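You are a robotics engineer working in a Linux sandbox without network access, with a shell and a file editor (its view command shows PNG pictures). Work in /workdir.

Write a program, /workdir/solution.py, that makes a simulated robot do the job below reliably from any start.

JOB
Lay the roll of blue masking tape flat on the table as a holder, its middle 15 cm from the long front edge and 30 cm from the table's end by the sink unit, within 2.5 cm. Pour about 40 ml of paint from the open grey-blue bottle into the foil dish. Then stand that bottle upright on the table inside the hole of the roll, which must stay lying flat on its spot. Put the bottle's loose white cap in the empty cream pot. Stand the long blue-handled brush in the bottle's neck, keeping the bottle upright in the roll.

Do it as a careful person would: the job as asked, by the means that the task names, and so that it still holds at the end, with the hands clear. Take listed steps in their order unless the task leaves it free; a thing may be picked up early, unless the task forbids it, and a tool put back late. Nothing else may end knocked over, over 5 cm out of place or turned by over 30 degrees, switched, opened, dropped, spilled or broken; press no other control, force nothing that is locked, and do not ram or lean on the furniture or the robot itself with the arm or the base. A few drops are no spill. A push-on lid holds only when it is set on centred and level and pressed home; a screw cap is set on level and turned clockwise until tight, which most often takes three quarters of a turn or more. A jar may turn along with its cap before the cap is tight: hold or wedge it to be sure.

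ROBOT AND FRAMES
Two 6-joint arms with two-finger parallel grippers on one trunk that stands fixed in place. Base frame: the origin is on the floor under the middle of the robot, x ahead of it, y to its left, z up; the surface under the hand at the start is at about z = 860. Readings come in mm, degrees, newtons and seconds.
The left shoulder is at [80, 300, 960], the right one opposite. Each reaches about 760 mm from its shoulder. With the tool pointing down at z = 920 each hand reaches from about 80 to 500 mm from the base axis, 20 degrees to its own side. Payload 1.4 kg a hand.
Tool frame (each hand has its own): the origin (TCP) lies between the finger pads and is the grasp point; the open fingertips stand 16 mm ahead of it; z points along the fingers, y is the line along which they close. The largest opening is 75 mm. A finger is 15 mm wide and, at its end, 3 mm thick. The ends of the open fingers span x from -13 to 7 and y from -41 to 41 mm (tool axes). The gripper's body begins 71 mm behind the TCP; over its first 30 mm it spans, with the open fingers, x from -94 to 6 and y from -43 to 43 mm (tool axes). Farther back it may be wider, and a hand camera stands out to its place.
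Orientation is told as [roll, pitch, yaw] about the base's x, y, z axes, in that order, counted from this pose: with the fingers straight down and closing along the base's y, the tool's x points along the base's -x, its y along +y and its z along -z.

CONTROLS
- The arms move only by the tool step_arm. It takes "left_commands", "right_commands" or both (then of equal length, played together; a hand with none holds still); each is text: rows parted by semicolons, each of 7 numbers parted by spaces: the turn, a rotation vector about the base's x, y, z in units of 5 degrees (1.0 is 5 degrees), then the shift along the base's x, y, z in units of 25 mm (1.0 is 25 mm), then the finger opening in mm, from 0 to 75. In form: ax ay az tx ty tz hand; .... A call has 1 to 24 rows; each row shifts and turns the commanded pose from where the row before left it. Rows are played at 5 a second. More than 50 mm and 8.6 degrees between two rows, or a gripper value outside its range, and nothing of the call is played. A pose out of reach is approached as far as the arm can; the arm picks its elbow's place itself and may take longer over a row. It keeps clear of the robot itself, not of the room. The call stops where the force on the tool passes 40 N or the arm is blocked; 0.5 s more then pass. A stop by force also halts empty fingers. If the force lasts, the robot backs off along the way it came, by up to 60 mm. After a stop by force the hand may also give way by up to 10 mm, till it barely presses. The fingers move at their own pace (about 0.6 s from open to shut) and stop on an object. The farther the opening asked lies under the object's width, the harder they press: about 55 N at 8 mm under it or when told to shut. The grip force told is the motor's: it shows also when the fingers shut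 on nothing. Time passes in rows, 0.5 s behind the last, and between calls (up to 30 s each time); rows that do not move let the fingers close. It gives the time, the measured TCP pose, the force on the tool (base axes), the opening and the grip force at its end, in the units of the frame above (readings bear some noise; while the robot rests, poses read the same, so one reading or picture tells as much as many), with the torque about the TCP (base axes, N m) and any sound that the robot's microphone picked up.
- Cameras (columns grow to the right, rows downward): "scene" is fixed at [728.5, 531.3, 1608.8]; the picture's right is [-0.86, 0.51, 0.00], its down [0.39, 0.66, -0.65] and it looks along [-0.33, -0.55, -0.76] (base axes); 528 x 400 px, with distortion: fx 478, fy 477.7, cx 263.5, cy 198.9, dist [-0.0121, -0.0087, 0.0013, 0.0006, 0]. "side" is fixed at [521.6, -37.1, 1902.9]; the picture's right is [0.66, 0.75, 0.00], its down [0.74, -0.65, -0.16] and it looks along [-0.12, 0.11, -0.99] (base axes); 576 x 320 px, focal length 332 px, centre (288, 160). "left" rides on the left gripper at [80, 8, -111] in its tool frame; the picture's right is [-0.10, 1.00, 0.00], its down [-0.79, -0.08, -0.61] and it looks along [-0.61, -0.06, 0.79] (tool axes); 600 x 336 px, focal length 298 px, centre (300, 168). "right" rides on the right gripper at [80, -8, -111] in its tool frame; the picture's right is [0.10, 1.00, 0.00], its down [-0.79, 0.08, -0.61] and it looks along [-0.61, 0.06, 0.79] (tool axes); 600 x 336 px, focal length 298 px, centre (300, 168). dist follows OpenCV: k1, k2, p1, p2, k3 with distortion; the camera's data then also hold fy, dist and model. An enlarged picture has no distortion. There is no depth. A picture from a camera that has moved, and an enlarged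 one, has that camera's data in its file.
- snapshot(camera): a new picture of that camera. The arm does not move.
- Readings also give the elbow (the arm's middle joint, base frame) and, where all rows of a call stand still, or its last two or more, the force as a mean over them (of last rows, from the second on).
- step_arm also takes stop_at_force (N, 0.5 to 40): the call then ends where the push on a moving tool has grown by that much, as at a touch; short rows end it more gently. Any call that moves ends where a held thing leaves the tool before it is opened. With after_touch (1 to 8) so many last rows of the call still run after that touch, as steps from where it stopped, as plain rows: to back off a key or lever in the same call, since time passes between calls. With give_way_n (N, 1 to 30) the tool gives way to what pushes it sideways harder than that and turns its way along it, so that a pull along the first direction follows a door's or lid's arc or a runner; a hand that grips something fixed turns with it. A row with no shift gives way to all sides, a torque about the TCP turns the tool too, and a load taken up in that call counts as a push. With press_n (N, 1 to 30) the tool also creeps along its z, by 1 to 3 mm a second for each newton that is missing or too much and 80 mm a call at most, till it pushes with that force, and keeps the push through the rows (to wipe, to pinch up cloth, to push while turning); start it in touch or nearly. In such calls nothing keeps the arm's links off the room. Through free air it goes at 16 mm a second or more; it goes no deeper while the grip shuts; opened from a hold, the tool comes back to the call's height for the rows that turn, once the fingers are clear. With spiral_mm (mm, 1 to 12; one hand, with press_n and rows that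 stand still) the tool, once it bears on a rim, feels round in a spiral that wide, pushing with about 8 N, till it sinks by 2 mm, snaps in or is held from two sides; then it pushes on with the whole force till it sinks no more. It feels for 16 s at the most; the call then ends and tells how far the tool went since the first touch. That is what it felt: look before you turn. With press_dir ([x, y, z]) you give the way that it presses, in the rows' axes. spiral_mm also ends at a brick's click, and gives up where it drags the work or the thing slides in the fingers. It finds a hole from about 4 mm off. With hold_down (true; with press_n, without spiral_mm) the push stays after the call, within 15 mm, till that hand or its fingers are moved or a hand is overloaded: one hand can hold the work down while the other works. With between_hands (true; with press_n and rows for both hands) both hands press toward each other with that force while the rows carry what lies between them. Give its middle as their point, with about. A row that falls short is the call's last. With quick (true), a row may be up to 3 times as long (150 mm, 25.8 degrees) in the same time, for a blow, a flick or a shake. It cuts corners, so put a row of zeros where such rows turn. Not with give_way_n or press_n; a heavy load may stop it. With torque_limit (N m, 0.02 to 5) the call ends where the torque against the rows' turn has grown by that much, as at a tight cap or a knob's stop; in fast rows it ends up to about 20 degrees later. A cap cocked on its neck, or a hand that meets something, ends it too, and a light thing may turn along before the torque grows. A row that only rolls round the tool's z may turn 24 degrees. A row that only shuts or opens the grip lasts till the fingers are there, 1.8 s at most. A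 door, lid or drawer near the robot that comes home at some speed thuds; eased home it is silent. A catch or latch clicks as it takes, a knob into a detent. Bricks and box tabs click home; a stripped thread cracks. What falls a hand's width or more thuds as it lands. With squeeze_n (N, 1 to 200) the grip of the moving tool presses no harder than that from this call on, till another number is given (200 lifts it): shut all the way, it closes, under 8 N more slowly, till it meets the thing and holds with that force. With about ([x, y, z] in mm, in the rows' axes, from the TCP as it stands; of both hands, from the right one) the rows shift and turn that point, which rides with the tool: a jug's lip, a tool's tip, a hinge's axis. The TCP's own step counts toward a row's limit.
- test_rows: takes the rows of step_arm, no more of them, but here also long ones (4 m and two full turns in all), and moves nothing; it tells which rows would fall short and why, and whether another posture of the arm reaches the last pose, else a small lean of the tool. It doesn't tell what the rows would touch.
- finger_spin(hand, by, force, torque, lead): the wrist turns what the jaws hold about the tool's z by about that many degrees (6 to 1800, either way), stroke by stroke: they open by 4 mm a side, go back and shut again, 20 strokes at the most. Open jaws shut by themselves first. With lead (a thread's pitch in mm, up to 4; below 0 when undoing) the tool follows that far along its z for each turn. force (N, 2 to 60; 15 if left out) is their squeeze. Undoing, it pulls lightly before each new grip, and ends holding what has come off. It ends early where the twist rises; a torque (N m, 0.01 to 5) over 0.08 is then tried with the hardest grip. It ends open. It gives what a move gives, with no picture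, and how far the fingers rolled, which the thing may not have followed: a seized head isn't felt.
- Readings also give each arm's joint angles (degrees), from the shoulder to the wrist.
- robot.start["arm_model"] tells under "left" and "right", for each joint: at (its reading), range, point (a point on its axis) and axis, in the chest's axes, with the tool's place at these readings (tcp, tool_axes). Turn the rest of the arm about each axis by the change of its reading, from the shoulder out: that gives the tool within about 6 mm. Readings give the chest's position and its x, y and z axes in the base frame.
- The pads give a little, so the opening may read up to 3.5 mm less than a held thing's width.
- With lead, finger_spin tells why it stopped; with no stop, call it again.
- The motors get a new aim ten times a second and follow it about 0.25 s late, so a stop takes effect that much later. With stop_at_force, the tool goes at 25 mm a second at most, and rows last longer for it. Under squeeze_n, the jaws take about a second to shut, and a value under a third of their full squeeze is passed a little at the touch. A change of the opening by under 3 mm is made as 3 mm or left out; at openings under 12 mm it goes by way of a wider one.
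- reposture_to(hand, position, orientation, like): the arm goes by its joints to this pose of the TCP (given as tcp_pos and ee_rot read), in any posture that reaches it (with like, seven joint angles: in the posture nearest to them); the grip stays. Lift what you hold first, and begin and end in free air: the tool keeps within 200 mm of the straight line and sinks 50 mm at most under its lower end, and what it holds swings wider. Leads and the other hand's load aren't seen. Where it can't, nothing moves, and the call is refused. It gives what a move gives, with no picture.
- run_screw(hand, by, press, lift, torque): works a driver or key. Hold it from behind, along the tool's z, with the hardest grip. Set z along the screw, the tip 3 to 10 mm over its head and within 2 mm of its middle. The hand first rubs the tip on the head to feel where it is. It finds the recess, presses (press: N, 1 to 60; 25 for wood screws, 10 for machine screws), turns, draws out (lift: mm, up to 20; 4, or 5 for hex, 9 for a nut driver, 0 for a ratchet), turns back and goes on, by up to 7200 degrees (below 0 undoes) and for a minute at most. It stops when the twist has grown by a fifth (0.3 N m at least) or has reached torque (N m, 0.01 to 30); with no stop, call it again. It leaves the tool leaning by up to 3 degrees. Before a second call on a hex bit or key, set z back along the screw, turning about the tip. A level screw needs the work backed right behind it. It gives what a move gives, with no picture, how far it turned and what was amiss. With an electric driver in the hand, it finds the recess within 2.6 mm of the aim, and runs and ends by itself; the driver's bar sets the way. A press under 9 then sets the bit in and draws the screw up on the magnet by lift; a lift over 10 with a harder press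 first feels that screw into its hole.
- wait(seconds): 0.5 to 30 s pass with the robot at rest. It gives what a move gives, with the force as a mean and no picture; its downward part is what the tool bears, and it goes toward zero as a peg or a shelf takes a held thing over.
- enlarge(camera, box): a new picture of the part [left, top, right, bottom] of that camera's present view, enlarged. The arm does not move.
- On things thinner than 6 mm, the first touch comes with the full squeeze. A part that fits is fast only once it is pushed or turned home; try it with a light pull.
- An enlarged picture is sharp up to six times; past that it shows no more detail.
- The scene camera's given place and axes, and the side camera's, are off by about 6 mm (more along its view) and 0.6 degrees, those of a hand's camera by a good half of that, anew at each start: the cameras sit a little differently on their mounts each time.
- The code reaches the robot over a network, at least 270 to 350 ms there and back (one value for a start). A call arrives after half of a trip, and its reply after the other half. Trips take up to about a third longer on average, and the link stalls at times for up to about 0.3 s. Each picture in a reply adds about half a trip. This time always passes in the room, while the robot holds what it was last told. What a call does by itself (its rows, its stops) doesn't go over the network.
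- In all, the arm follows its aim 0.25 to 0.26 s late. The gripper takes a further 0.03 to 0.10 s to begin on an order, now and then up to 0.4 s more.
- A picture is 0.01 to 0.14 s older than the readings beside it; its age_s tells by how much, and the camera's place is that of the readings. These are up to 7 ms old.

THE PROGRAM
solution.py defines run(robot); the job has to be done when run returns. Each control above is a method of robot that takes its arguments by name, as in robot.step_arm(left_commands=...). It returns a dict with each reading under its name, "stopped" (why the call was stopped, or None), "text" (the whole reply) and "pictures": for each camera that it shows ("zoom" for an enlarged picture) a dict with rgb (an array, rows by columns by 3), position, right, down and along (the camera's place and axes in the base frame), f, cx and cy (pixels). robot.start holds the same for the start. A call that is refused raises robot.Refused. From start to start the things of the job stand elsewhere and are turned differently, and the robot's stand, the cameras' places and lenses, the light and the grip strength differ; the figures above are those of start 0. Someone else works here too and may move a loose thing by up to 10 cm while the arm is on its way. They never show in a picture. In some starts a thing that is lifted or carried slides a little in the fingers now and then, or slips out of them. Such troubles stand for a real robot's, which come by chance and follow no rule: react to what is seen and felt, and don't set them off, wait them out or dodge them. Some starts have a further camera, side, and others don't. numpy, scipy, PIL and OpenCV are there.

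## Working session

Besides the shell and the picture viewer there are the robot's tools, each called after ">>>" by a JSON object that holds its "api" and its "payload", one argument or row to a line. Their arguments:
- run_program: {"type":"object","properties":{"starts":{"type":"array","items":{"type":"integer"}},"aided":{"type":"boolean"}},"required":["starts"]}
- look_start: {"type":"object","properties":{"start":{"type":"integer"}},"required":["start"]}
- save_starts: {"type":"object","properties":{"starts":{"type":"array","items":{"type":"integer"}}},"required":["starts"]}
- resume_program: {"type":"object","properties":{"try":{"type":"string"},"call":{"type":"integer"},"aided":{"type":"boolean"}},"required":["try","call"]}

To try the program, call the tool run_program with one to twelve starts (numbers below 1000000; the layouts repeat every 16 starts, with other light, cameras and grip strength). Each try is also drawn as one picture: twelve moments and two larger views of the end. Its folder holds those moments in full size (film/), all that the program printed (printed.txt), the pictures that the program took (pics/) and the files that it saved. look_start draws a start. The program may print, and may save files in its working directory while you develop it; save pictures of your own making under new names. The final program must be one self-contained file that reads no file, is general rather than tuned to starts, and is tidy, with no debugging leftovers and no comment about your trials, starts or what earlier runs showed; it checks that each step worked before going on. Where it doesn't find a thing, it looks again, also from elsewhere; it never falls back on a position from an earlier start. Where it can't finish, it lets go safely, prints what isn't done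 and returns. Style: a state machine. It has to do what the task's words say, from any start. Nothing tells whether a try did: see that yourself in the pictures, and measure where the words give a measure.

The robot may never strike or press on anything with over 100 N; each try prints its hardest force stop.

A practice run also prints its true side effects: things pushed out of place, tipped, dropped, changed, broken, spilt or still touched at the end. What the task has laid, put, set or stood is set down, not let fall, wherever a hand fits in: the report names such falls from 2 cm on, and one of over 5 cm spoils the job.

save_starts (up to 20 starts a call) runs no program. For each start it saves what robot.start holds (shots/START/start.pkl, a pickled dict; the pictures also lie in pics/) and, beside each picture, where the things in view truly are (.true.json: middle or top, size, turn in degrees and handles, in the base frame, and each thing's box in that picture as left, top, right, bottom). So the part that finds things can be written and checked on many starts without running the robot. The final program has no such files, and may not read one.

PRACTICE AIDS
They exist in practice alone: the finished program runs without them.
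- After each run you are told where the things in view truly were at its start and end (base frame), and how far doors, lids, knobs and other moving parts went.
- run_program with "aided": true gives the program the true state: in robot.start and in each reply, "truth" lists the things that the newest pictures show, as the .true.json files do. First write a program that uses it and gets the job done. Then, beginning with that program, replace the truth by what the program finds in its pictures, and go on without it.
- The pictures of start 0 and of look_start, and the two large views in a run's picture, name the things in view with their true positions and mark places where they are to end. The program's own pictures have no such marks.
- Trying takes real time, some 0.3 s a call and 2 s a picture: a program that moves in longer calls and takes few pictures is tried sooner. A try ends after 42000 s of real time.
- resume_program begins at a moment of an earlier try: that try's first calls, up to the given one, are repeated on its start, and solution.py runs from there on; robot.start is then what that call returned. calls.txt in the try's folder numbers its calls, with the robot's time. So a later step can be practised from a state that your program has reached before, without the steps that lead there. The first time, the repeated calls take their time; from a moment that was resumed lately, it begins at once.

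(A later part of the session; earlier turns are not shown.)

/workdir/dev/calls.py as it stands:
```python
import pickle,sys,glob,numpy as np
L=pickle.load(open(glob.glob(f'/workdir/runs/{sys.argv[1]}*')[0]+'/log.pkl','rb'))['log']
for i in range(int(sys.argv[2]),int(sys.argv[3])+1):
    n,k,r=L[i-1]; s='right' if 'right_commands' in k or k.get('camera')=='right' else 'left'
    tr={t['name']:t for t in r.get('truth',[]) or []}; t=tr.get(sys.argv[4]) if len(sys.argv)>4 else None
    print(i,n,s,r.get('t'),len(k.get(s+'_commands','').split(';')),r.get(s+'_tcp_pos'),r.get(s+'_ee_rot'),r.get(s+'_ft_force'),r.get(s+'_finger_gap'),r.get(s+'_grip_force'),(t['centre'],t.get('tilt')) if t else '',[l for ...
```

```bash
cd /workdir; grep -n -B14 -A14 "does not reach" runs/019_start191/out.txt | cut -c1-190; sed -n 150,234p dev/parts/60_scene.py
```

```text
33-      fit p12 l tape    ok  q=0.89 c=0.96 o=0.82 sh=0.89 m=4.6 d=177 [552.  306.3 873.3] ('err', array([-4. , -4.7,  1.3]))
34-   [34 t=91 w=105] creep cpu=0.0 [-1.7 -1.  -1.9]
35-   [35 t=94 w=108] grip cpu=0.0 (18.2, 'at [541. 351. 878.] tilt 15 az 15')
36-   [39 t=104 w=122] settle cpu=0.0 1.1
37-      fit p13 l tape    ok  q=0.90 c=1.00 o=0.81 sh=0.69 m=4.1 d=150 [555.2 308.6 908.3] ('err', array([-4.8, -3.4,  1.3]))
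38-   [40 t=104 w=123] sits_well cpu=0.1 (True, array([-0.4, -0.1,  0.1,  4.3, -1.4,  2.9]))
39-   [40 t=104 w=123] plan_for cpu=0.0 (-0.4, 'at [499. 144. 950.] tilt 15 az -9')
40-   [41 t=110 w=129] travel cpu=0.0 ('left', 'at [519. 141. 908.] tilt 15 az -9', [-18.0, 48.0, 53.0, 64.0, 88.0, -7.0])
41-   [45 t=122 w=145] settle cpu=0.0 1.3
42-      fit p14 l tape    BAD q=0.90 c=1.00 o=0.81 sh=0.70 m=34.0 d=151 [515.   95.9 903.6] ('err', array([-7. , -2.1,  7.6]))
43-      fit p14 l tape    ok  q=0.88 c=0.96 o=0.81 sh=0.70 m=0.0 d=156 [516.2  95.5 897.6] ('err', array([-5.8, -2.5,  1.6]))
44-   [49 t=130 w=155] settle cpu=0.0 0.5
45-   [51 t=134 w=160] creep cpu=0.0 [-0.2  0.2  4.8]
46-   [53 t=138 w=164] grip cpu=0.0 (41.8, 'at [518. 142. 886.] tilt 10 az -6')
47:Setback while trying to lay the tape roll on its spot: the left arm does not reach
48-   [53 t=138 w=164] recover cpu=0.0 
49-   [54 t=142 w=167] travel cpu=0.0 ('left', 'at [ 300.  300. 1070.] tilt 15 az 0', [0.0, -7.0, 90.0, 82.0, 91.0, 1.0])
50-      fit p15 l fingers ok  q=0.64 c=0.64 o=0.64 sh=1.00 m=0.5 d=137 [ 299.4  298.2 1068.8] 
51-      fit p15 l tape    ok  q=0.88 c=0.94 o=0.83 sh=1.00 m=7.5 d=475 [509.3 103.9 873.2] ('err', array([-7.7, -4.1,  1.2]))
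52-      fit p15 l dish    ok  q=0.45 c=0.70 o=0.51 sh=0.33 m=0.9 d=661 [ 511.9 -202.5  873. ] ('err', array([-8.1, -2.5,  1. ]))
53-      fit p15 l cap     ok  q=0.62 c=0.64 o=0.61 sh=1.00 m=1.1 d=487 [444.1  -2.2 869.5] ('err', array([-5.9, -2.2,  1.5]))
54-      fit p15 l pot     ok  q=0.59 c=0.59 o=0.59 sh=1.00 m=0.4 d=588 [555.8 -77.3 891. ] ('err', array([-6.2, -3.3,  1. ]))
55-      fit p16 r tape    ok  q=0.82 c=0.90 o=0.75 sh=0.74 m=4.5 d=598 [511.7 103.9 873.2] ('err', array([-5.3, -4.1,  1.2]))
56-      fit p16 r bottle  ok  q=0.56 c=0.60 o=0.52 sh=1.00 m=1.5 d=373 [ 398.2 -100.3  933.9] ('err', array([-4.8, -1.3,  0.9]))
57-      fit p16 r dish    ok  q=0.60 c=0.87 o=0.42 sh=0.74 m=4.4 d=447 [ 512.2 -202.   872.9] ('err', array([-7.8, -2. ,  0.9]))
58-      fit p16 r cap     ok  q=0.63 c=0.74 o=0.64 sh=0.55 m=0.9 d=494 [444.3  -1.7 869.4] ('err', array([-5.7, -1.7,  1.4]))
59-      fit p16 r pot     ok  q=0.56 c=0.67 o=0.47 sh=1.00 m=1.1 d=513 [556.  -76.7 890.9] ('err', array([-6. , -2.7,  0.9]))
60-      fit p16 r brush   ok  q=0.81 c=0.95 o=0.69 sh=1.00 m=0.2 d=433 [ 499.6 -365.2  866. ] ('err', array([-6.4, -0.2,  1. ]))
61-   [56 t=142 w=169] best_grip cpu=0.5 ('bottle', -0.8, ('right', 'at [ 0.  0. 80.] tilt 70 az 0'))
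    def review(self, view, wanted=None):
        """Brings up to date what a view shows, searching for what has plainly gone.  Gives the things seen."""
        if view.arm.gap > 20 and not view.arm.load:
            self.check_mount(view)
        things = sorted(self.others(), key=lambda thing: thing is not wanted)
        fits = {thing: self.follow(view, thing) for thing in things}
        seen = {thing for thing in things if fits[thing].good}
        for thing in things:
            gone = fits[thing].share > 0.7 and fits[thing].quality < 0.2
            if thing not in seen and thing.carrier is self.top and (gone or thing is wanted):
                if self.discover(view, thing, FOUND if thing is wanted else PLAIN):
                    seen.add(thing)
        return seen

    def survey(self, views, sought):
        """Places some things where most views agree on them, and fits all in every view.  Gives those placed."""
        placed = []
        for thing in sought:
            found = [(quality, offset, view) for view in views for quality, offset in self.candidates(view, thing)]
            if found:
                middles = place(np.array([offset for _, offset, _ in found]), thing.shape.height / 2 * Z[None])[:, 0]
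                qualities = np.array([quality for quality, _, _ in found])
                support = (length(middles[:, None] - middles) < 45) @ qualities ** 3 + qualities
                quality, offset, view = found[np.argmax(support * (qualities > FOUND))]
                if quality > FOUND:
                    self.adopt(view, thing, offset)
                    placed.append(thing)
        for view in views:
            for thing in self.others():
                self.follow(view, thing)
        return placed

    def let_fall(self, thing, sigma):
        """Takes it that a thing which has left a hand rests right under it: on the table, or in what it is meant for."""
        offset = thing.resting_pose(thing.middle, bearing(axis_of(thing.pose(), 2)))
        thing.rest(self.top, offset, sigma)
        if thing.name in BERTHS:
            vessel, offset, sigma = BERTHS[thing.name]
            if self.things[vessel].distance(thing.middle) < 0:
                thing.attach(self.things[vessel], offset, sigma)

    def shows_cap_in_pot(self, view):
        """Whether a good part of the pot's opening is much less yellow than the rest."""
        pot = self.things["pot"]
        points = vector(*grid(np.arange(-29, 30), np.arange(-29, 30)), pot.shape.height)
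        points = place(pot.pose(), points[length(points[:, :2]) < 29])
        pixels = view.project(place(inverse(view.pose()), points[view.shows(points)]))
        if len(pixels) < len(points) / 2:
            return False
        _, green, blue = view.layer(1).read(blur(view.layer(1).rgb, 1.5), pixels).T
        yellow = np.log((green + 10) / (blue + 10))
        return np.mean(yellow < np.median(yellow) - 0.16) > 0.03

    def paint(self, view):
        """The millilitres of paint in the dish, and the share of its floor that is in view."""
        dish = self.things["dish"]
        eye, visible = origin(inverse(dish.pose()) @ view.pose()), self.visibility(view, dish)

        def votes(points, cue):
            """For points in the dish's frame: 1 where they look painted, -1 where bare, 0 where they are hidden."""
            at_rim = points + (eye - points) * (dish.shape.height - points[:, 2:]) / (eye - points)[:, 2:]
            points = place(dish.pose(), points)
            painted = view.layer(1).colour(view.project(place(inverse(view.pose()), points)), cue)
            return (2 * painted - 0.99) * (visible(points) & (length(at_rim[:, :2]) < dish.shape.radius - 9))

        floor = votes(POOL_POINTS, PAINT)
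        pools = np.cumsum(floor[np.argsort(cdist(POOL_CENTRES, POOL_POINTS))], 1)
        covered = pools.max(0).argmax() / (len(floor) - 1)
        edges = POOL_LEVELS[:, None, None] - POOL_CROWN
        far_wall = (DISH_FLOOR + DISH_FLARE * edges) * heading(bearing(-eye) + np.arange(-45, 45.5)) + edges * Z
        wall = sum(votes(far_wall.reshape(-1, 3), cue) for cue in (PAINT, BLUE))
        level = np.cumsum(wall.reshape(len(edges), -1).sum(1)).argmax()
        volumes = np.pi / 3000 * ((DISH_FLOOR + DISH_FLARE * POOL_LEVELS) ** 3 - DISH_FLOOR ** 3) / DISH_FLARE
        bare = (1 - covered) * ramp(POOL_LEVELS[level] - POOL_DEPTH, 2.0, 0.5)
        return volumes[level] - bare * volumes[0], np.mean(floor != 0)


def shadowed(points, eye, balls, margin):
    """Whether a ball lies on the sight line before each point, from an eye or from each of a stack of eyes."""
    rays, to_balls = points - eye[..., None, :], balls[:, :3] - eye[..., None, :]
    along = unit(rays) @ np.swapaxes(to_balls, -1, -2)
    aside = np.sum(to_balls ** 2, -1)[..., None, :] - along ** 2
    return np.any((aside < (balls[:, 3] + margin) ** 2) & (along > 0) & (along < length(rays)[..., None]), -1)
```

```bash
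cd /workdir; cat dev/parts/65_planner.py; for s in 177 182 183 185 186 188 189 191; do echo "== $s"; grep "paint t=" runs/019_start$s/out.txt | awk '{split($3,a,"=");split($4,b,"="); if (a[2]>78 || b[2]>1) printf "%s:%s ",a[2],b[2]}'; echo; done
```

```text
# ----------------------------------------------------------------------------------------------------
# Planning
# ----------------------------------------------------------------------------------------------------

ROOM = 20.0                            # clearance that counts as plenty
BACK_OF_TABLE = ((255, 12), (295, 100))     # from this far behind the front edge, other things stand this high
SIGHT = heading(113)[[0, 2, 1]]        # a line of sight, in the tool frame, that passes well over the fingers


@dataclass
class Options:
    """Ways to do a move: poses by way and by station along it, and how well each way is liked."""
    ways: np.ndarray
    merit: np.ndarray
    gap: float
    touching: tuple = ()               # what the fingers and their load are meant to come near
    swept: np.ndarray = None           # balls that the other arm is going to pass through


@dataclass
class Plan:
    score: float
    index: int = None
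    way: np.ndarray = None

    def __bool__(self):
        return self.way is not None


NO_PLAN = Plan(-np.inf)
best_of = partial(max, key=attrgetter("score"), default=NO_PLAN)


class Planner:
    def __init__(self, scene):
        self.scene = scene

    def other(self, arm):
        return next(other for other in self.scene.arms if other is not arm)

    def clearance(self, arm, q, gap, held, touching=(), swept=None):
        """The least distance of an arm from anything, for stacks of true joint angles."""
        scene, balls = self.scene, arm.balls(q, gap, held)
        centres, radii, exempt = balls[..., :3], balls[..., 3], 1000 * balls[..., 4]
        heights = centres[..., 2] - scene.top.height
        gaps = [heights + exempt * (scene.top in touching) - radii]
        gaps += [thing.distance(centres) + exempt * (thing in touching) - radii
                 for thing in scene.others(held and held.thing)]
        if scene.corner.known:
            depths = (centres - origin(scene.corner.pose())) @ axis_of(scene.corner.pose(), 0)
            for start, height in BACK_OF_TABLE:
                gap = np.maximum(start - depths, heights - height) - radii
                gaps.append(np.maximum(gap, 5 + gap / 15))
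        bulk = self.other(arm).bulk() if swept is None else swept
        apart = (cdist(centres.reshape(-1, 3), bulk[:, :3]) - bulk[:, 3]).min(1)
        gaps.append(apart.reshape(radii.shape) - radii - 25)
        return np.min(gaps, 0).min(-1)

    @staticmethod
    def hopes(arm, options):
        """The joint angles of each way, and its merit less what it lacks in joint travel to spare."""
        q = arm.chain.joints(options.ways)
        margins = arm.chain.margin(q).min(-1)
        strain = np.abs(q[..., 4:] - [90, 0]).sum(-1).max(-1)
        return q, np.where(margins > 2.5, options.merit - 1.5 * np.maximum(10 - margins, 0) - 0.03 * strain, -np.inf)

    def choose(self, arm, options, held=None):
        """The way of the tool with the best sum of merit, joint travel to spare and clearance."""
        q, hopes = self.hopes(arm, options)
        order, best = np.argsort(-hopes)[:np.isfinite(hopes).sum()], NO_PLAN
        for batch in np.array_split(order, len(order) // 20 + 1)[:25]:
            if not len(batch) or best.score >= hopes[batch[0]]:
                break
            rooms = self.clearance(arm, q[batch], options.gap, held, options.touching, options.swept).min(-1)
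            scores = np.where(rooms > 1, hopes[batch] - 40 * ramp(rooms, ROOM, 0) ** 2, -np.inf)
            if scores.max() > best.score:
                best = Plan(scores.max(), batch[scores.argmax()], options.ways[batch[scores.argmax()]])
        return best

    def route(self, arm, goal, gap=None):
        """The shortest of some raised and drawn-in paths of joint angles that keeps clear on its way to a pose."""
        ends = np.array([arm.true_joints(arm.aim), arm.chain.joints(goal)])
        rise, back = grid([0, 40, 90, 150, 220], [0, 60, 130, 220])
        offsets = rise[:, None, None] * Z - back[:, None, None] * heading(ends[:, 0])
        vias = arm.chain.joints(shift(offsets) @ arm.chain.tool(ends))
        firsts, lasts = (vias[(arm.chain.margin(vias[:, k]) > 2) | (rise + back == 0), k] for k in (0, 1))
        paths = np.array([[ends[0], first, last, ends[1]] for first in firsts for last in lasts])
        paths = paths[np.argsort(length(np.diff(origin(arm.chain.tool(paths)), axis=1)).sum(1))]
        gap = max(arm.gap, arm.gap if gap is None else gap)
        at_ends = self.clearance(arm, ends, gap, arm.held)
        best, best_shortfall = None, np.inf
        for path in paths[:200]:
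            counts = 2 + (np.abs(np.diff(path, axis=0)) * [3, 2, 2, 1, 1, 0.5]).max(1).astype(int) // 6
            q = np.vstack([np.linspace(a, b, count) for a, b, count in zip(path, path[1:], counts)])
            from_ends = length(origin(arm.chain.tool(q))[:, None] - origin(arm.chain.tool(ends)))
            wanted = np.minimum((at_ends - 2 + 0.15 * from_ends).min(1), 1.5 * ROOM)
            shortfall = (wanted - self.clearance(arm, q, gap, arm.held)).max()
            if shortfall < best_shortfall - 1:
                best, best_shortfall = path, shortfall
            if best_shortfall < 1:
                break
        if best_shortfall > 15:
            raise Setback(f"no clear path for the {arm.side} arm")
        return best[1:]

    def vantage(self, arm, points, things, distance, rise, shunned=(), beside=()):
        """A pose from which the camera sees some points of some things, from about a distance and an elevation.

        It looks another way than the `shunned` lines of sight, as far as it can.  It keeps clear of the other
        arm, also in the poses `beside`, and sees past it in those.
        """
        other, target = self.other(arm), points.mean(0)
        postures = np.vstack([other.true_joints(), other.chain.joints(np.reshape(beside, (-1, 4, 4)))])
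        azimuth, tilt, roll, far = grid(np.arange(-75, 76, 15), np.arange(-20, 101, 10), np.arange(-90, 91, 30),
                                        distance * np.array([1, 1.2, 1.45, 1.75, 2.1]))
        turned = tool_pose(np.zeros(3), bearing(target - arm.chain.root) + azimuth, tilt, roll)
        sights = turned[:, :3, :3] @ SIGHT
        eyes = target - far[:, None] * sights
        tools = shift(eyes) @ turned @ shift(-origin(arm.camera.offset))
        merit = -0.6 * np.abs(np.degrees(np.arcsin(-sights[:, 2])) - rise) - 30 * np.log(far / distance)
        for sight in shunned:
            merit += 0.6 * np.minimum(np.degrees(np.arccos(np.clip(sights @ sight, -1, 1))), 60)
        keep = arm.chain.margin(arm.chain.joints(tools)) > 3
        blockers = [other.bulk(q, load=other.load not in things) for q in postures[min(len(beside), 1):]]
        blockers += [thing.balls() for thing in self.scene.others(other.load, *things)]
        framed = arm.lens.frames(place(inverse(tools[keep] @ arm.camera.offset), points), border=15)
        hidden = np.any([shadowed(points, eyes[keep], balls, 4) for balls in blockers], 0)
        merit = merit[keep] + 90 * (framed & ~hidden).mean(1)
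        return self.choose(arm, Options(tools[keep, None], merit, SHUT, swept=other.bulk(postures)))


== 177
78.5:0.0 79.4:0.0 80.6:0.0 81.7:0.0 82.6:0.0 83.9:0.0 85.0:0.0 86.0:0.0 87.3:13.6 85.3:27.9 45.2:40.5 45.2:40.5 
== 182
79.4:0.0 80.3:0.0 81.4:0.0 82.7:1.8 83.0:6.0 82.7:8.9 83.0:10.9 83.3:12.8 83.7:14.8 84.3:17.2 84.7:21.7 84.0:24.2 84.6:26.2 84.9:30.5 84.5:31.7 85.3:32.0 85.7:34.5 45.1:49.5 45.1:48.8 
== 183
79.0:0.0 80.3:0.0 81.1:0.0 82.2:0.0 83.6:2.8 83.6:8.8 82.8:13.0 82.6:15.2 83.1:16.2 83.8:18.6 83.8:21.1 83.8:23.6 84.4:26.8 84.4:30.9 84.1:30.7 85.0:31.9 85.7:32.2 86.3:34.2 86.6:39.3 44.9:51.7 44.9:51.7 
== 185
78.2:0.0 79.0:0.0 80.4:0.0 81.3:0.2 82.4:2.4 82.9:7.6 81.9:11.7 82.0:14.3 83.0:15.6 83.2:18.1 83.4:20.2 83.5:23.2 83.5:24.2 84.3:28.2 84.0:32.1 83.7:33.5 84.8:35.1 85.2:41.5 45.2:51.7 45.2:51.0 
== 186
79.3:0.0 80.5:0.2 81.4:0.0 82.7:0.0 83.7:0.1 84.8:0.0 85.8:4.4 85.8:13.4 84.5:18.4 83.8:21.3 84.3:21.3 85.0:21.3 85.1:21.3 86.1:21.3 86.9:21.3 87.1:21.3 88.0:22.3 88.6:21.7 89.1:22.3 89.7:27.9 89.0:44.5 45.3:53.9 45.3:53.9 
== 188
79.2:0.0 80.1:0.0 81.5:0.0 82.2:3.3 82.2:6.4 82.8:8.7 82.8:11.3 83.1:13.4 83.6:15.3 84.0:17.7 84.3:22.2 84.0:25.8 84.0:29.8 83.9:30.7 84.5:31.3 84.9:31.3 85.9:30.8 86.4:34.0 45.0:51.7 45.0:51.7 
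== 189
79.5:0.0 80.5:0.0 81.6:0.4 82.6:4.2 82.6:8.3 82.1:11.2 82.7:12.8 83.2:15.5 83.4:17.9 83.6:21.1 83.6:23.0 84.4:26.5 84.4:28.5 84.4:31.9 84.3:32.0 85.3:34.0 85.6:38.6 45.4:51.0 45.4:51.0 
== 191
79.2:0.0 80.3:0.0 81.5:0.0 82.7:0.0 83.8:0.0 84.6:0.0 86.0:7.6 85.1:17.1 83.4:20.5 83.4:22.3 84.0:23.2 84.2:27.4 83.9:30.6 83.9:31.2 84.6:30.7 85.3:34.6 44.9:41.5 44.9:41.5 
```

```bash
cd /workdir/dev; cat parts/30_kinematics.py; grep -n "POOL\|DISH_F" parts/*.py | head -20; cat ed.py; cat build.py
```

```text
# ----------------------------------------------------------------------------------------------------
# The build of an arm
# ----------------------------------------------------------------------------------------------------

JOINT_LIMITS = np.array([[-148, 148], [-88, 118], [2, 175], [-88, 88], [2, 178], [-118, 118]], float)
SHOULDER_OFFSET, UPPER_ARM, FOREARM, FOREARM_BEND, WRIST_LINK = 20.0, 264.0, 252.3, -13.75, 73.9
WRIST_TO_TCP = np.array([44.0, 0.0, 166.4])

# Cuts across a finger from its tip back: tool z, lowest and highest tool x, thickness.
FINGER_CUTS = np.array([[16, -4, 4, 3], [0, -10, 5, 4.5], [-11, -18, 5, 7], [-36, -38, 6, 15],
                        [-52, -58, 7, 21.5], [-71, -94, 7, 23]], float)
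FINGERTIP = FINGER_CUTS[0, 0]
SHUT, WIDE_OPEN = 0.0, 75.0


class Chain:
    """Closed-form kinematics: a turning base, three parallel joints and a two-joint wrist."""

    def __init__(self, root):
        self.root = np.array(root, float)

    def forward(self, q):
        """The tool's pose, and a point on each joint's axis with that axis, for stacks of joint angles."""
        out = heading(q[..., 0])
        side = np.cross(Z, out)

        def link(pitch):
            return np.sin(np.radians(pitch))[..., None] * out + np.cos(np.radians(pitch))[..., None] * Z

        pitch = q[..., 1] + q[..., 2] + q[..., 3]
        shoulder = self.root + SHOULDER_OFFSET * out
        elbow = shoulder + UPPER_ARM * link(q[..., 1])
        knuckle = elbow + FOREARM * link(q[..., 1] + q[..., 2] + FOREARM_BEND)
        wrist = knuckle + WRIST_LINK * link(pitch)
        hinge = link(pitch + 90)
        straight = pose(np.stack([hinge, side, link(pitch)], -1), wrist)
        tool = straight @ turn(X, q[..., 4] - 90) @ turn(Z, q[..., 5]) @ shift(WRIST_TO_TCP)
        points = np.stack([self.root + 0 * out, shoulder, elbow, knuckle, wrist, wrist], -2)
        axes = np.stack([Z + 0 * out, side, side, side, hinge, axis_of(tool, 2)], -2)
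        return tool, points, axes

    def tool(self, q):
        return self.forward(q)[0]

    def joints(self, tool):
        """Joint angles for stacks of tool poses; a pose out of reach gives an elbow past its limit."""
        wrist = origin(tool) - tool[..., :3, :3] @ WRIST_TO_TCP - self.root
        base = bearing(wrist)
        out, ahead = heading(base), axis_of(tool, 2)
        swing = np.degrees(np.arcsin(np.clip(-np.sum(ahead * np.cross(Z, out), -1), -1, 1)))
        pitch = (np.arctan2(np.sum(ahead * out, -1), ahead[..., 2]) + 1) % (2 * np.pi) - 1
        hinge = np.cos(pitch)[..., None] * out - np.sin(pitch)[..., None] * Z
        roll = np.degrees(np.arctan2(-np.sum(hinge * axis_of(tool, 1), -1), np.sum(hinge * axis_of(tool, 0), -1)))
        far = length(wrist[..., :2]) - SHOULDER_OFFSET - WRIST_LINK * np.sin(pitch)
        high = wrist[..., 2] - WRIST_LINK * np.cos(pitch)
        cosine = (far ** 2 + high ** 2 - UPPER_ARM ** 2 - FOREARM ** 2) / (2 * UPPER_ARM * FOREARM)
        bend = np.arccos(np.clip(cosine, -1, 1))
        upper = np.degrees(np.arctan2(far, high) - np.arctan2(FOREARM * np.sin(bend), UPPER_ARM + FOREARM * np.cos(bend)))
        elbow = np.degrees(bend) - FOREARM_BEND
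        knuckle = np.degrees(pitch) - upper - elbow
        return np.stack([base, upper, np.where(cosine < 1, elbow, 0.0), knuckle, swing + 90, roll], -1)

    @staticmethod
    def margin(q):
        """Degrees that are left to the nearest joint limit or to a stretched elbow."""
        to_limit = np.minimum(q - JOINT_LIMITS[:, 0], JOINT_LIMITS[:, 1] - q).min(-1)
        return np.minimum(to_limit, (q[..., 2] + FOREARM_BEND - 8) / 3)


def finger_corners(gap, cuts=FINGER_CUTS):
    """Corners of both fingers in the tool frame, by finger, cut and corner."""
    return np.array([[[(x, side * (gap / 2 + y), z) for x in (low, high) for y in (0, thick)]
                      for z, low, high, thick in cuts] for side in (-1, 1)])


def hand_balls(gap, camera):
    """Balls (x, y, z, radius, may touch) in the tool frame that outline the fingers, the palm and the camera."""
    heights = np.r_[16:-40:-8, -48:-72:-11]
    cuts = np.stack([np.interp(-heights, -FINGER_CUTS[:, 0], column) for column in FINGER_CUTS.T], -1)
    corners = finger_corners(gap, cuts)
    fingers = np.concatenate([corners, (corners[:, :, :2] + corners[:, :, 2:]) / 2], 2).reshape(-1, 3)
    half = max(gap / 2 + 10, 32)
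    palm = vector(*grid(np.linspace(-80, -7, 4), np.linspace(-half, half, 5), [-86]))
    stalk = np.linspace([10, 0, -125], camera, 4)[:-1]
    parts = [(fingers, 0.5, 1), (palm, 16, 0), (stalk, 10, 0), (camera[None], 22, 0),
             (vector(-WRIST_TO_TCP[0], 0, [-125, -145]), 42, 0)]
    return np.vstack([np.c_[points, np.tile(rest, (len(points), 1))] for points, *rest in parts])


parts/60_scene.py:17:DISH_FLOOR, DISH_FLARE = 42.0, 0.75
parts/60_scene.py:18:POOL_DEPTH, POOL_CROWN = 5.3, 0.5      # the crown is how far the pool stands over its edge on the wall
parts/60_scene.py:19:POOL_POINTS = vector(*grid(np.arange(-44, 44.1, 1.5), np.arange(-44, 44.1, 1.5)), 0.8 * POOL_DEPTH)
parts/60_scene.py:20:POOL_POINTS = POOL_POINTS[length(POOL_POINTS) < 44]
parts/60_scene.py:21:POOL_CENTRES = vector(*grid(np.arange(-21, 22, 3), np.arange(-21, 22, 3)), 0.8 * POOL_DEPTH)
parts/60_scene.py:22:POOL_LEVELS = np.arange(POOL_DEPTH, 20, 0.1)
parts/60_scene.py:215:        floor = votes(POOL_POINTS, PAINT)
parts/60_scene.py:216:        pools = np.cumsum(floor[np.argsort(cdist(POOL_CENTRES, POOL_POINTS))], 1)
parts/60_scene.py:218:        edges = POOL_LEVELS[:, None, None] - POOL_CROWN
parts/60_scene.py:219:        far_wall = (DISH_FLOOR + DISH_FLARE * edges) * heading(bearing(-eye) + np.arange(-45, 45.5)) + edges * Z
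parts/60_scene.py:222:        volumes = np.pi / 3000 * ((DISH_FLOOR + DISH_FLARE * POOL_LEVELS) ** 3 - DISH_FLOOR ** 3) / DISH_FLARE
parts/60_scene.py:223:        bare = (1 - covered) * ramp(POOL_LEVELS[level] - POOL_DEPTH, 2.0, 0.5)
parts/90_job.py:146:        pool = np.vstack([POOL_POINTS[::67], 48 * heading(np.arange(0, 360, 30)) + 8 * Z])
import glob
def sub(f,a,b,n=1):
    f=glob.glob('/workdir/dev/parts/'+f+'*')[0] if '/' not in f else f
    s=open(f).read(); assert a in s,(f,a); open(f,'w').write(s.replace(a,b) if n==0 else s.replace(a,b,n))
def between(f,a,b,new):
    f=glob.glob('/workdir/dev/parts/'+f+'*')[0]; s=open(f).read(); i=s.index(a); j=s.index(b,i+1) if b else len(s); open(f,'w').write(s[:i]+new+s[j:])
import glob,sys
def source(): return ''.join(open(f).read() for f in sorted(glob.glob('/workdir/dev/parts/[0-9]*.py'))).rstrip('\n')+'\n'
def write():
    s=source(); open('/workdir/dev/sol.py','w').write(s); return s
if __name__=='__main__':
    s=write()
    if len(sys.argv)>1 and sys.argv[1]=='final': open('/workdir/solution.py','w').write(s)
    elif len(sys.argv)>1: open('/workdir/solution.py','w').write(s+'\n\n'+open('/workdir/dev/harness.py').read()+''.join('\n'+open(f).read() for f in sys.argv[1:] if f!='dev'))
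```

```bash
cd /workdir; awk '/stand_bottle/,/stow_cap/' runs/019_start185/out.txt | cut -c1-170 | grep -v "fit p.* \(dish\|bottle\|brush\|tape\|fingers\) "
```

```text
   [183 t=376 w=1660] stand_bottle cpu=0.8 =======================
   [185 t=386 w=1668] travel cpu=0.0 ('left', 'at [ 300.  300. 1070.] tilt 15 az 0', [-0.0, -7.0, 89.0, 83.0, 89.0, 1.0])
   [186 t=390 w=1672] travel cpu=0.0 ('right', 'at [ 300. -300. 1070.] tilt 15 az 0', [-0.0, -8.0, 91.0, 81.0, 90.0, 3.0])
      fit p63 l cap     ok  q=0.58 c=0.57 o=0.58 sh=1.00 m=0.4 d=552 [498.4 -51.8 869.8] ('err', array([-1.6, -1.8,  1.8]))
      fit p63 l pot     ok  q=0.63 c=0.67 o=0.59 sh=1.00 m=0.4 d=711 [ 621.3 -195.2  891.3] ('err', array([-1.7, -3.2,  1.3]))
      fit p64 r cap     ok  q=0.66 c=0.65 o=0.67 sh=1.00 m=0.8 d=483 [498.1 -52.1 869.7] ('err', array([-1.9, -2.1,  1.7]))
      fit p64 r pot     ok  q=0.68 c=0.85 o=0.55 sh=1.00 m=0.3 d=508 [ 620.8 -195.4  891.2] ('err', array([-2.2, -3.4,  1.2]))
   [188 t=390 w=1677] best_grip cpu=3.0 ('cap', -6.4, ('right', 'at [-6.  0. 21.] tilt 30 az 0'))
   [189 t=398 w=1683] travel cpu=0.0 ('right', 'at [457. -77. 956.] tilt 30 az 31', [29.0, 23.0, 85.0, 41.0, 89.0, 0.0])
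      fit p65 r cap     ok  q=0.68 c=0.67 o=0.69 sh=1.00 m=4.6 d=218 [498.  -52.2 869.7] ('err', array([-2. , -2.2,  1.7]))
      fit p65 r pot     ok  q=0.71 c=0.84 o=0.60 sh=0.73 m=5.9 d=288 [ 620.4 -195.7  891.1] ('err', array([-2.6, -3.7,  1.1]))
   [194 t=411 w=1695] settle cpu=0.0 1.1
      fit p66 r cap     ok  q=0.69 c=0.73 o=0.65 sh=1.00 m=0.5 d=169 [497.8 -52.5 869.5] ('err', array([-2.2, -2.5,  1.5]))
      fit p66 r pot     ok  q=0.34 c=0.32 o=0.56 sh=0.39 m=3.8 d=257 [ 620.1 -195.9  891. ] ('err', array([-2.9, -3.9,  1. ]))
   [197 t=416 w=1700] creep cpu=0.0 [2.8 1.4 5.7]
   [198 t=419 w=1703] grip cpu=0.0 (30.5, 'at [495. -55. 888.] tilt 31 az 31')
   [202 t=430 w=1717] settle cpu=0.0 1.1
      fit p67 r cap     ok  q=0.75 c=0.85 o=0.70 sh=0.64 m=0.6 d=143 [494.7 -54.  893.7] ('err', array([-3.3, -2. ,  0.7]))
   [203 t=430 w=1718] sits_well cpu=0.0 (True, array([-0.2, -1.4,  0.1, -6.2, -0.3, -3.6]))
   [203 t=430 w=1718] plan_for cpu=0.6 (4.1, 'at [ 620. -196.  914.] tilt 38 az 15')
   [204 t=435 w=1724] travel cpu=0.0 ('right', 'at [ 594. -203.  998.] tilt 38 az 15', [10.0, 38.0, 54.0, 48.0, 87.0, -1.0])
      fit p68 r pot     ok  q=0.74 c=0.98 o=0.71 sh=0.52 m=1.1 d=212 [ 620.1 -195.9  891. ] ('err', array([-2.9, -3.9,  1. ]))
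      fit p68 r cap     BAD q=0.17 c=0.05 o=0.58 sh=0.68 m=0.5 d=143 [ 599.3 -201.4  984. ] ('err', array([-5.7, -3.4,  1. ]))
   [210 t=451 w=1745] settle cpu=0.0 2.0
      fit p69 r cap     BAD q=0.18 c=0.06 o=0.60 sh=0.66 m=0.2 d=143 [ 624.  -195.7  940.9] ('err', array([-5. , -2.7,  1.9]))
      fit p69 r pot     ok  q=0.67 c=0.82 o=0.60 sh=0.61 m=3.5 d=166 [ 619.9 -195.7  891. ] ('err', array([-3.1, -3.7,  1. ]))
      fit p69 r cap     BAD q=0.18 c=0.06 o=0.60 sh=0.66 m=0.4 d=143 [ 624.8 -197.3  940.7] ('err', array([-4.2, -4.3,  1.7]))
   [214 t=459 w=1757] creep cpu=0.0 [-0.4  0.9 -2.7]
   [215 t=461 w=1758] grip cpu=0.0 (35.5, 'at [ 620. -195.  912.] tilt 37 az 15')
   [219 t=473 w=1769] travel cpu=0.0 ('right', 'at [ 588. -218.  975.] tilt 20 az 26', [12.0, 42.0, 49.0, 68.0, 85.0, -100.0])
      fit p70 r pot     ok  q=0.75 c=0.84 o=0.67 sh=0.92 m=4.5 d=222 [ 619.5 -195.8  891. ] ('err', array([-0.5, -0.8,  1. ]))
   [220 t=473 w=1770] shows_cap_in_pot cpu=0.0 True
   [220 t=473 w=1770] stow_cap cpu=6.0 =======================
```

```bash
cd /workdir/dev; python calls.py 019_start185 193 222 "mixing pot" 2>&1 | cut -c1-220; for s in 177 182 183 185 186 188 189 191; do echo "== $s"; awk '/stand_bottle/,/stow_cap/' ../runs/019_start$s/out.txt | grep "creep\|sits_well\|plan_for\|best_grip\|cap     BAD" | cut -c1-130; done
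```

```text
193 step_arm right 407.9 12 [479.9, -56.6, 907.6] [1.8, -31.0, 28.3] [1.1, 0.4, -1.6] 55.9 0.0 ([623.0, -192.0, 890.0], 0) []
194 step_arm right 411.1 12 [481.9, -56.9, 912.4] [1.7, -31.6, 28.3] [1.7, 1.0, -0.8] 55.9 0.1 ([623.0, -192.0, 890.0], 0) []
195 snapshot right None 1 None None None None None ([623.0, -192.0, 890.0], 0) []
196 step_arm right 413.8 6 [494.4, -49.8, 896.8] [1.7, -32.3, 28.0] [-4.9, -3.1, 0.3] 55.9 0.2 ([623.0, -192.0, 890.0], 0) []
197 step_arm right 415.9 6 [497.4, -48.1, 892.9] [1.8, -32.7, 28.0] [-2.4, -1.1, 1.0] 55.9 0.1 ([623.0, -192.0, 890.0], 0) []
198 step_arm right 419.2 4 [497.4, -48.2, 892.8] [1.8, -32.7, 28.0] [-2.6, -1.4, 1.3] 30.5 7.4 ([623.0, -192.0, 890.0], 0) []
199 step_arm right 420.8 3 [497.5, -48.2, 892.8] [1.8, -32.7, 28.0] [-2.7, -1.1, 1.9] 30.5 7.9 ([623.0, -192.0, 890.0], 0) []
200 step_arm right 423.1 7 [493.2, -50.8, 913.0] [1.7, -31.3, 28.1] [-0.2, -0.3, -2.4] 30.5 7.5 ([623.0, -192.0, 890.0], 0) []
201 step_arm right 426.3 12 [492.0, -51.1, 913.8] [1.7, -31.2, 28.3] [2.1, 1.7, 0.4] 30.5 7.6 ([623.0, -192.0, 890.0], 0) []
202 step_arm right 429.5 12 [495.2, -48.9, 917.3] [1.7, -32.1, 28.2] [-2.7, -1.5, -1.2] 30.5 7.2 ([623.0, -192.0, 890.0], 0) []
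203 snapshot right None 1 None None None None None ([623.0, -192.0, 890.0], 0) []
204 step_arm right 434.8 16 [599.1, -199.4, 1006.8] [1.7, -39.7, 11.7] [-7.6, -1.0, -3.4] 30.5 7.5 ([623.0, -192.0, 890.0], 0) []
205 snapshot right None 1 None None None None None ([623.0, -192.0, 890.0], 0) []
206 step_arm right 438.3 7 [625.0, -191.2, 971.1] [1.9, -39.9, 11.3] [-8.3, -1.0, -1.9] 30.5 6.6 ([623.0, -192.0, 890.0], 0) []
207 step_arm right 441.5 12 [625.0, -192.8, 963.9] [2.1, -38.9, 11.0] [5.9, 1.0, 1.2] 30.5 7.2 ([623.0, -192.0, 890.0], 0) []
208 step_arm right 444.8 12 [625.9, -192.4, 972.0] [2.0, -39.7, 11.0] [2.4, 0.3, 1.4] 30.5 7.5 ([623.0, -192.0, 890.0], 0) []
209 step_arm right 448.0 12 [623.0, -192.6, 963.9] [2.1, -38.7, 11.2] [4.1, 0.2, 0.7] 30.5 7.0 ([623.0, -192.0, 890.0], 0) []
210 step_arm right 451.3 12 [624.2, -193.6, 964.1] [2.0, -38.9, 11.2] [-0.7, 0.2, -0.5] 30.5 7.4 ([623.0, -192.0, 890.0], 0) []
211 snapshot right None 1 None None None None None ([623.0, -192.0, 890.0], 0) []
212 step_arm right 454.0 3 [623.0, -191.3, 963.8] [2.1, -38.7, 11.3] [-2.6, -0.9, -2.5] 30.5 7.7 ([623.0, -192.0, 890.0], 0) []
213 step_arm right 456.6 9 [622.3, -190.9, 916.6] [2.0, -38.4, 11.3] [6.3, 1.2, 0.7] 30.5 7.2 ([623.0, -193.0, 890.0], 0) []
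214 step_arm right 458.7 6 [622.9, -190.4, 915.5] [2.0, -38.7, 11.3] [1.7, 0.8, -0.8] 30.5 8.0 ([623.0, -193.0, 890.0], 0) []
215 step_arm right 460.6 4 [623.7, -190.2, 916.3] [2.0, -38.9, 11.3] [2.5, 0.5, -0.1] 35.5 0.1 ([620.0, -195.0, 890.0], 0) []
216 step_arm right 463.0 8 [625.0, -190.3, 978.1] [2.0, -40.2, 11.3] [-8.7, -0.9, -2.6] 35.5 0.0 ([620.0, -195.0, 890.0], 0) []
217 step_arm right 465.4 7 [597.7, -199.9, 1003.7] [2.2, -38.9, 11.0] [6.0, 1.8, 1.2] 35.5 0.0 ([620.0, -195.0, 890.0], 0) []
218 step_arm right 469.1 14 [588.6, -219.3, 994.6] [-22.3, -22.1, 66.7] [-4.2, -1.1, -1.6] 0.0 0.0 ([620.0, -195.0, 890.0], 0) []
219 step_arm right 472.7 14 [591.2, -214.7, 987.4] [-21.7, -1.4, 113.1] [-6.6, -1.5, -3.1] 0.0 0.0 ([620.0, -195.0, 890.0], 0) []
220 enlarge right None 1 None None None None None ([620.0, -195.0, 890.0], 0) []
221 step_arm right 477.4 16 [447.2, -285.6, 1046.3] [-12.0, -14.0, 56.0] [3.1, 1.4, 1.0] 0.0 0.0 ([620.0, -195.0, 890.0], 0) []
222 step_arm right 481.4 16 [303.2, -296.6, 1075.2] [0.5, -16.4, -3.3] [1.9, 1.3, 2.3] 0.0 0.1 ([620.0, -195.0, 890.0], 0) []
== 177
   [189 t=428 w=1121] best_grip cpu=2.3 ('cap', -20.4, ('right', 'at [-8.  0. 19.] tilt 45 az 0'))
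   [198 t=454 w=1143] creep cpu=0.0 [0.7 1.6 2.8]
      fit p67 r cap     BAD q=0.00 c=-0.13 o=0.61 sh=0.64 m=0.7 d=145 [551.8   0.3 897. ] ('err', array([ 2.8,  1.3, -0. ]))
   [205 t=471 w=1165] sits_well cpu=0.1 (True, array([ 0. , -0.5,  0. , -3.9,  0. , -0.3]))
   [205 t=471 w=1166] plan_for cpu=0.6 (-11.7, 'at [692. -55. 919.] tilt 60 az 15')
      fit p68 r cap     BAD q=0.00 c=-0.32 o=0.53 sh=0.64 m=0.6 d=145 [663.2 -62.  973.2] ('err', array([ 2.2,  2. , -1.8]))
      fit p69 r cap     BAD q=0.00 c=-0.48 o=0.54 sh=0.64 m=0.7 d=145 [701.3 -52.3 943.4] ('err', array([ 2.3,  3.7, -0.6]))
      fit p69 r cap     BAD q=0.00 c=-0.48 o=0.54 sh=0.64 m=0.7 d=145 [701.5 -53.9 941.5] ('err', array([ 2.5,  2.1, -2.5]))
   [214 t=494 w=1194] creep cpu=0.0 [-0.7  1.3 -0.5]
== 182
   [218 t=482 w=1723] best_grip cpu=2.9 ('cap', -12.8, ('right', 'at [-6.  0. 21.] tilt 30 az 0'))
   [228 t=511 w=1749] creep cpu=0.0 [2.7 1.4 7. ]
   [233 t=521 w=1764] sits_well cpu=0.0 (True, array([-0.1, -2.4,  0. , -9.7, -0.4, -4.4]))
   [233 t=521 w=1764] plan_for cpu=0.6 (2.4, 'at [638. -75. 917.] tilt 53 az 15')
      fit p74 r cap     BAD q=0.32 c=0.21 o=0.49 sh=0.78 m=3.3 d=132 [608.8 -80.2 974.2] ('err', array([ 0.8,  5.8, -0.8]))
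   [244 t=551 w=1800] creep cpu=0.0 [-0.8  1.   0.2]
== 183
   [185 t=376 w=1653] best_grip cpu=3.0 ('cap', -7.4, ('right', 'at [-6.  0. 21.] tilt 30 az 0'))
   [194 t=402 w=1674] creep cpu=0.0 [ 1.9 -0.1  2. ]
   [200 t=416 w=1691] sits_well cpu=0.0 (True, array([-0. , -1.3,  0. , -4.3, -0.1,  0.1]))
   [200 t=416 w=1691] plan_for cpu=0.6 (-4.1, 'at [583. -20. 917.] tilt 45 az 30')
      fit p70 r cap     BAD q=0.25 c=0.12 o=0.57 sh=0.60 m=0.3 d=145 [558.7 -34.7 969.5] ('err', array([ 2.7,  3.3, -1.5]))
      fit p71 r cap     BAD q=0.24 c=0.11 o=0.60 sh=0.60 m=0.2 d=145 [589.2 -15.9 944.6] ('err', array([ 1.2,  6.1, -0.4]))
      fit p71 r cap     BAD q=0.24 c=0.11 o=0.60 sh=0.60 m=0.3 d=145 [589.7 -16.7 944. ] ('err', array([ 1.7,  5.3, -1. ]))
   [211 t=445 w=1726] creep cpu=0.0 [-0.4  1.6  2.1]
== 185
   [188 t=390 w=1677] best_grip cpu=3.0 ('cap', -6.4, ('right', 'at [-6.  0. 21.] tilt 30 az 0'))
   [197 t=416 w=1700] creep cpu=0.0 [2.8 1.4 5.7]
   [203 t=430 w=1718] sits_well cpu=0.0 (True, array([-0.2, -1.4,  0.1, -6.2, -0.3, -3.6]))
   [203 t=430 w=1718] plan_for cpu=0.6 (4.1, 'at [ 620. -196.  914.] tilt 38 az 15')
      fit p68 r cap     BAD q=0.17 c=0.05 o=0.58 sh=0.68 m=0.5 d=143 [ 599.3 -201.4  984. ] ('err', array([-5.7, -3.4,  1. ]))
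      fit p69 r cap     BAD q=0.18 c=0.06 o=0.60 sh=0.66 m=0.2 d=143 [ 624.  -195.7  940.9] ('err', array([-5. , -2.7,  1.9]))
      fit p69 r cap     BAD q=0.18 c=0.06 o=0.60 sh=0.66 m=0.4 d=143 [ 624.8 -197.3  940.7] ('err', array([-4.2, -4.3,  1.7]))
   [214 t=459 w=1757] creep cpu=0.0 [-0.4  0.9 -2.7]
== 186
   [199 t=403 w=1198] best_grip cpu=2.2 ('cap', -13.2, ('right', 'at [-6.  0. 21.] tilt 30 az 0'))
   [208 t=428 w=1217] creep cpu=0.0 [2.5 1.4 7.8]
   [213 t=438 w=1229] sits_well cpu=0.0 (True, array([ 0. , -1.8, -0. , -9.7, -0.2, -4.2]))
   [213 t=438 w=1230] plan_for cpu=0.5 (0.5, 'at [641. -77. 918.] tilt 53 az 15')
      fit p72 r cap     BAD q=0.26 c=0.18 o=0.39 sh=0.69 m=0.4 d=150 [612.9 -83.8 971.1] ('err', array([-7.1,  2.2, -0.9]))
      fit p73 r cap     BAD q=0.28 c=0.17 o=0.46 sh=0.75 m=0.4 d=150 [647.5 -75.8 945.7] ('err', array([-7.5,  2.2, -0.3]))
      fit p73 r cap     BAD q=0.28 c=0.17 o=0.46 sh=0.75 m=0.4 d=150 [647.8 -77.  945.3] ('err', array([-7.2,  1. , -0.7]))
   [224 t=467 w=1267] creep cpu=0.0 [-1.4  0.3  0.3]
== 188
   [181 t=349 w=1598] best_grip cpu=2.8 ('cap', -3.2, ('right', 'at [-3.  0. 23.] tilt 15 az 0'))
   [190 t=374 w=1618] creep cpu=0.0 [ 0.1 -1.3 -0. ]
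   [195 t=384 w=1631] sits_well cpu=0.0 (True, array([ 0.2,  0.7, -0. ,  1.6, -0.1,  2.8]))
   [195 t=384 w=1631] plan_for cpu=0.6 (-5.6, 'at [ 593. -131.  915.] tilt 38 az 15')
      fit p70 r cap     BAD q=0.28 c=0.20 o=0.47 sh=0.57 m=0.3 d=144 [ 599.5 -129.5  945.6] ('err', array([-1.5, -0.5, -2.4]))
      fit p70 r cap     BAD q=0.28 c=0.20 o=0.47 sh=0.57 m=0.3 d=144 [ 599.5 -130.3  946.3] ('err', array([-1.5, -1.3, -1.7]))
   [205 t=409 w=1664] creep cpu=0.0 [-0.9  0.9  1.4]
== 189
   [183 t=387 w=1757] best_grip cpu=2.3 ('cap', -13.1, ('right', 'at [-6.  0. 21.] tilt 30 az 0'))
   [193 t=416 w=1782] creep cpu=0.0 [ 1.2 -0.2  3.7]
   [199 t=430 w=1801] sits_well cpu=0.0 (True, array([-0.1, -0.9,  0.1, -5. , -0.2, -2.4]))
   [199 t=430 w=1802] plan_for cpu=0.6 (-5.5, 'at [643. -80. 921.] tilt 53 az 15')
      fit p68 r cap     BAD q=0.31 c=0.25 o=0.38 sh=0.64 m=0.3 d=141 [615.9 -85.7 967.4] ('err', array([0.9, 2.3, 0.4]))
      fit p69 r cap     BAD q=0.33 c=0.25 o=0.44 sh=0.62 m=0.3 d=141 [651.4 -77.  948.3] ('err', array([0.4, 4. , 0.3]))
      fit p69 r cap     BAD q=0.32 c=0.25 o=0.44 sh=0.62 m=0.5 d=141 [652.2 -79.2 947.8] ('err', array([ 1.2,  1.8, -0.2]))
   [207 t=450 w=1826] creep cpu=0.0 [-1.2  2.2 -1. ]
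== 191
   [182 t=372 w=1348] best_grip cpu=3.3 ('cap', -3.9, ('right', 'at [-3.  0. 23.] tilt 15 az 0'))
   [190 t=394 w=1367] creep cpu=0.0 [-1.3 -1.1 -0.5]
   [195 t=404 w=1380] sits_well cpu=0.0 (True, array([ 0. ,  0.6, -0. ,  1.5,  0. ,  2.3]))
   [195 t=404 w=1380] plan_for cpu=0.5 (-5.8, 'at [556. -77. 914.] tilt 38 az 30')
      fit p66 r cap     BAD q=0.23 c=0.11 o=0.58 sh=0.56 m=1.0 d=150 [537.9 -85.3 976.1] ('err', array([-5.1, -2.3, -1.9]))
   [205 t=429 w=1419] creep cpu=0.0 [-0.2  1.6  0.5]
```

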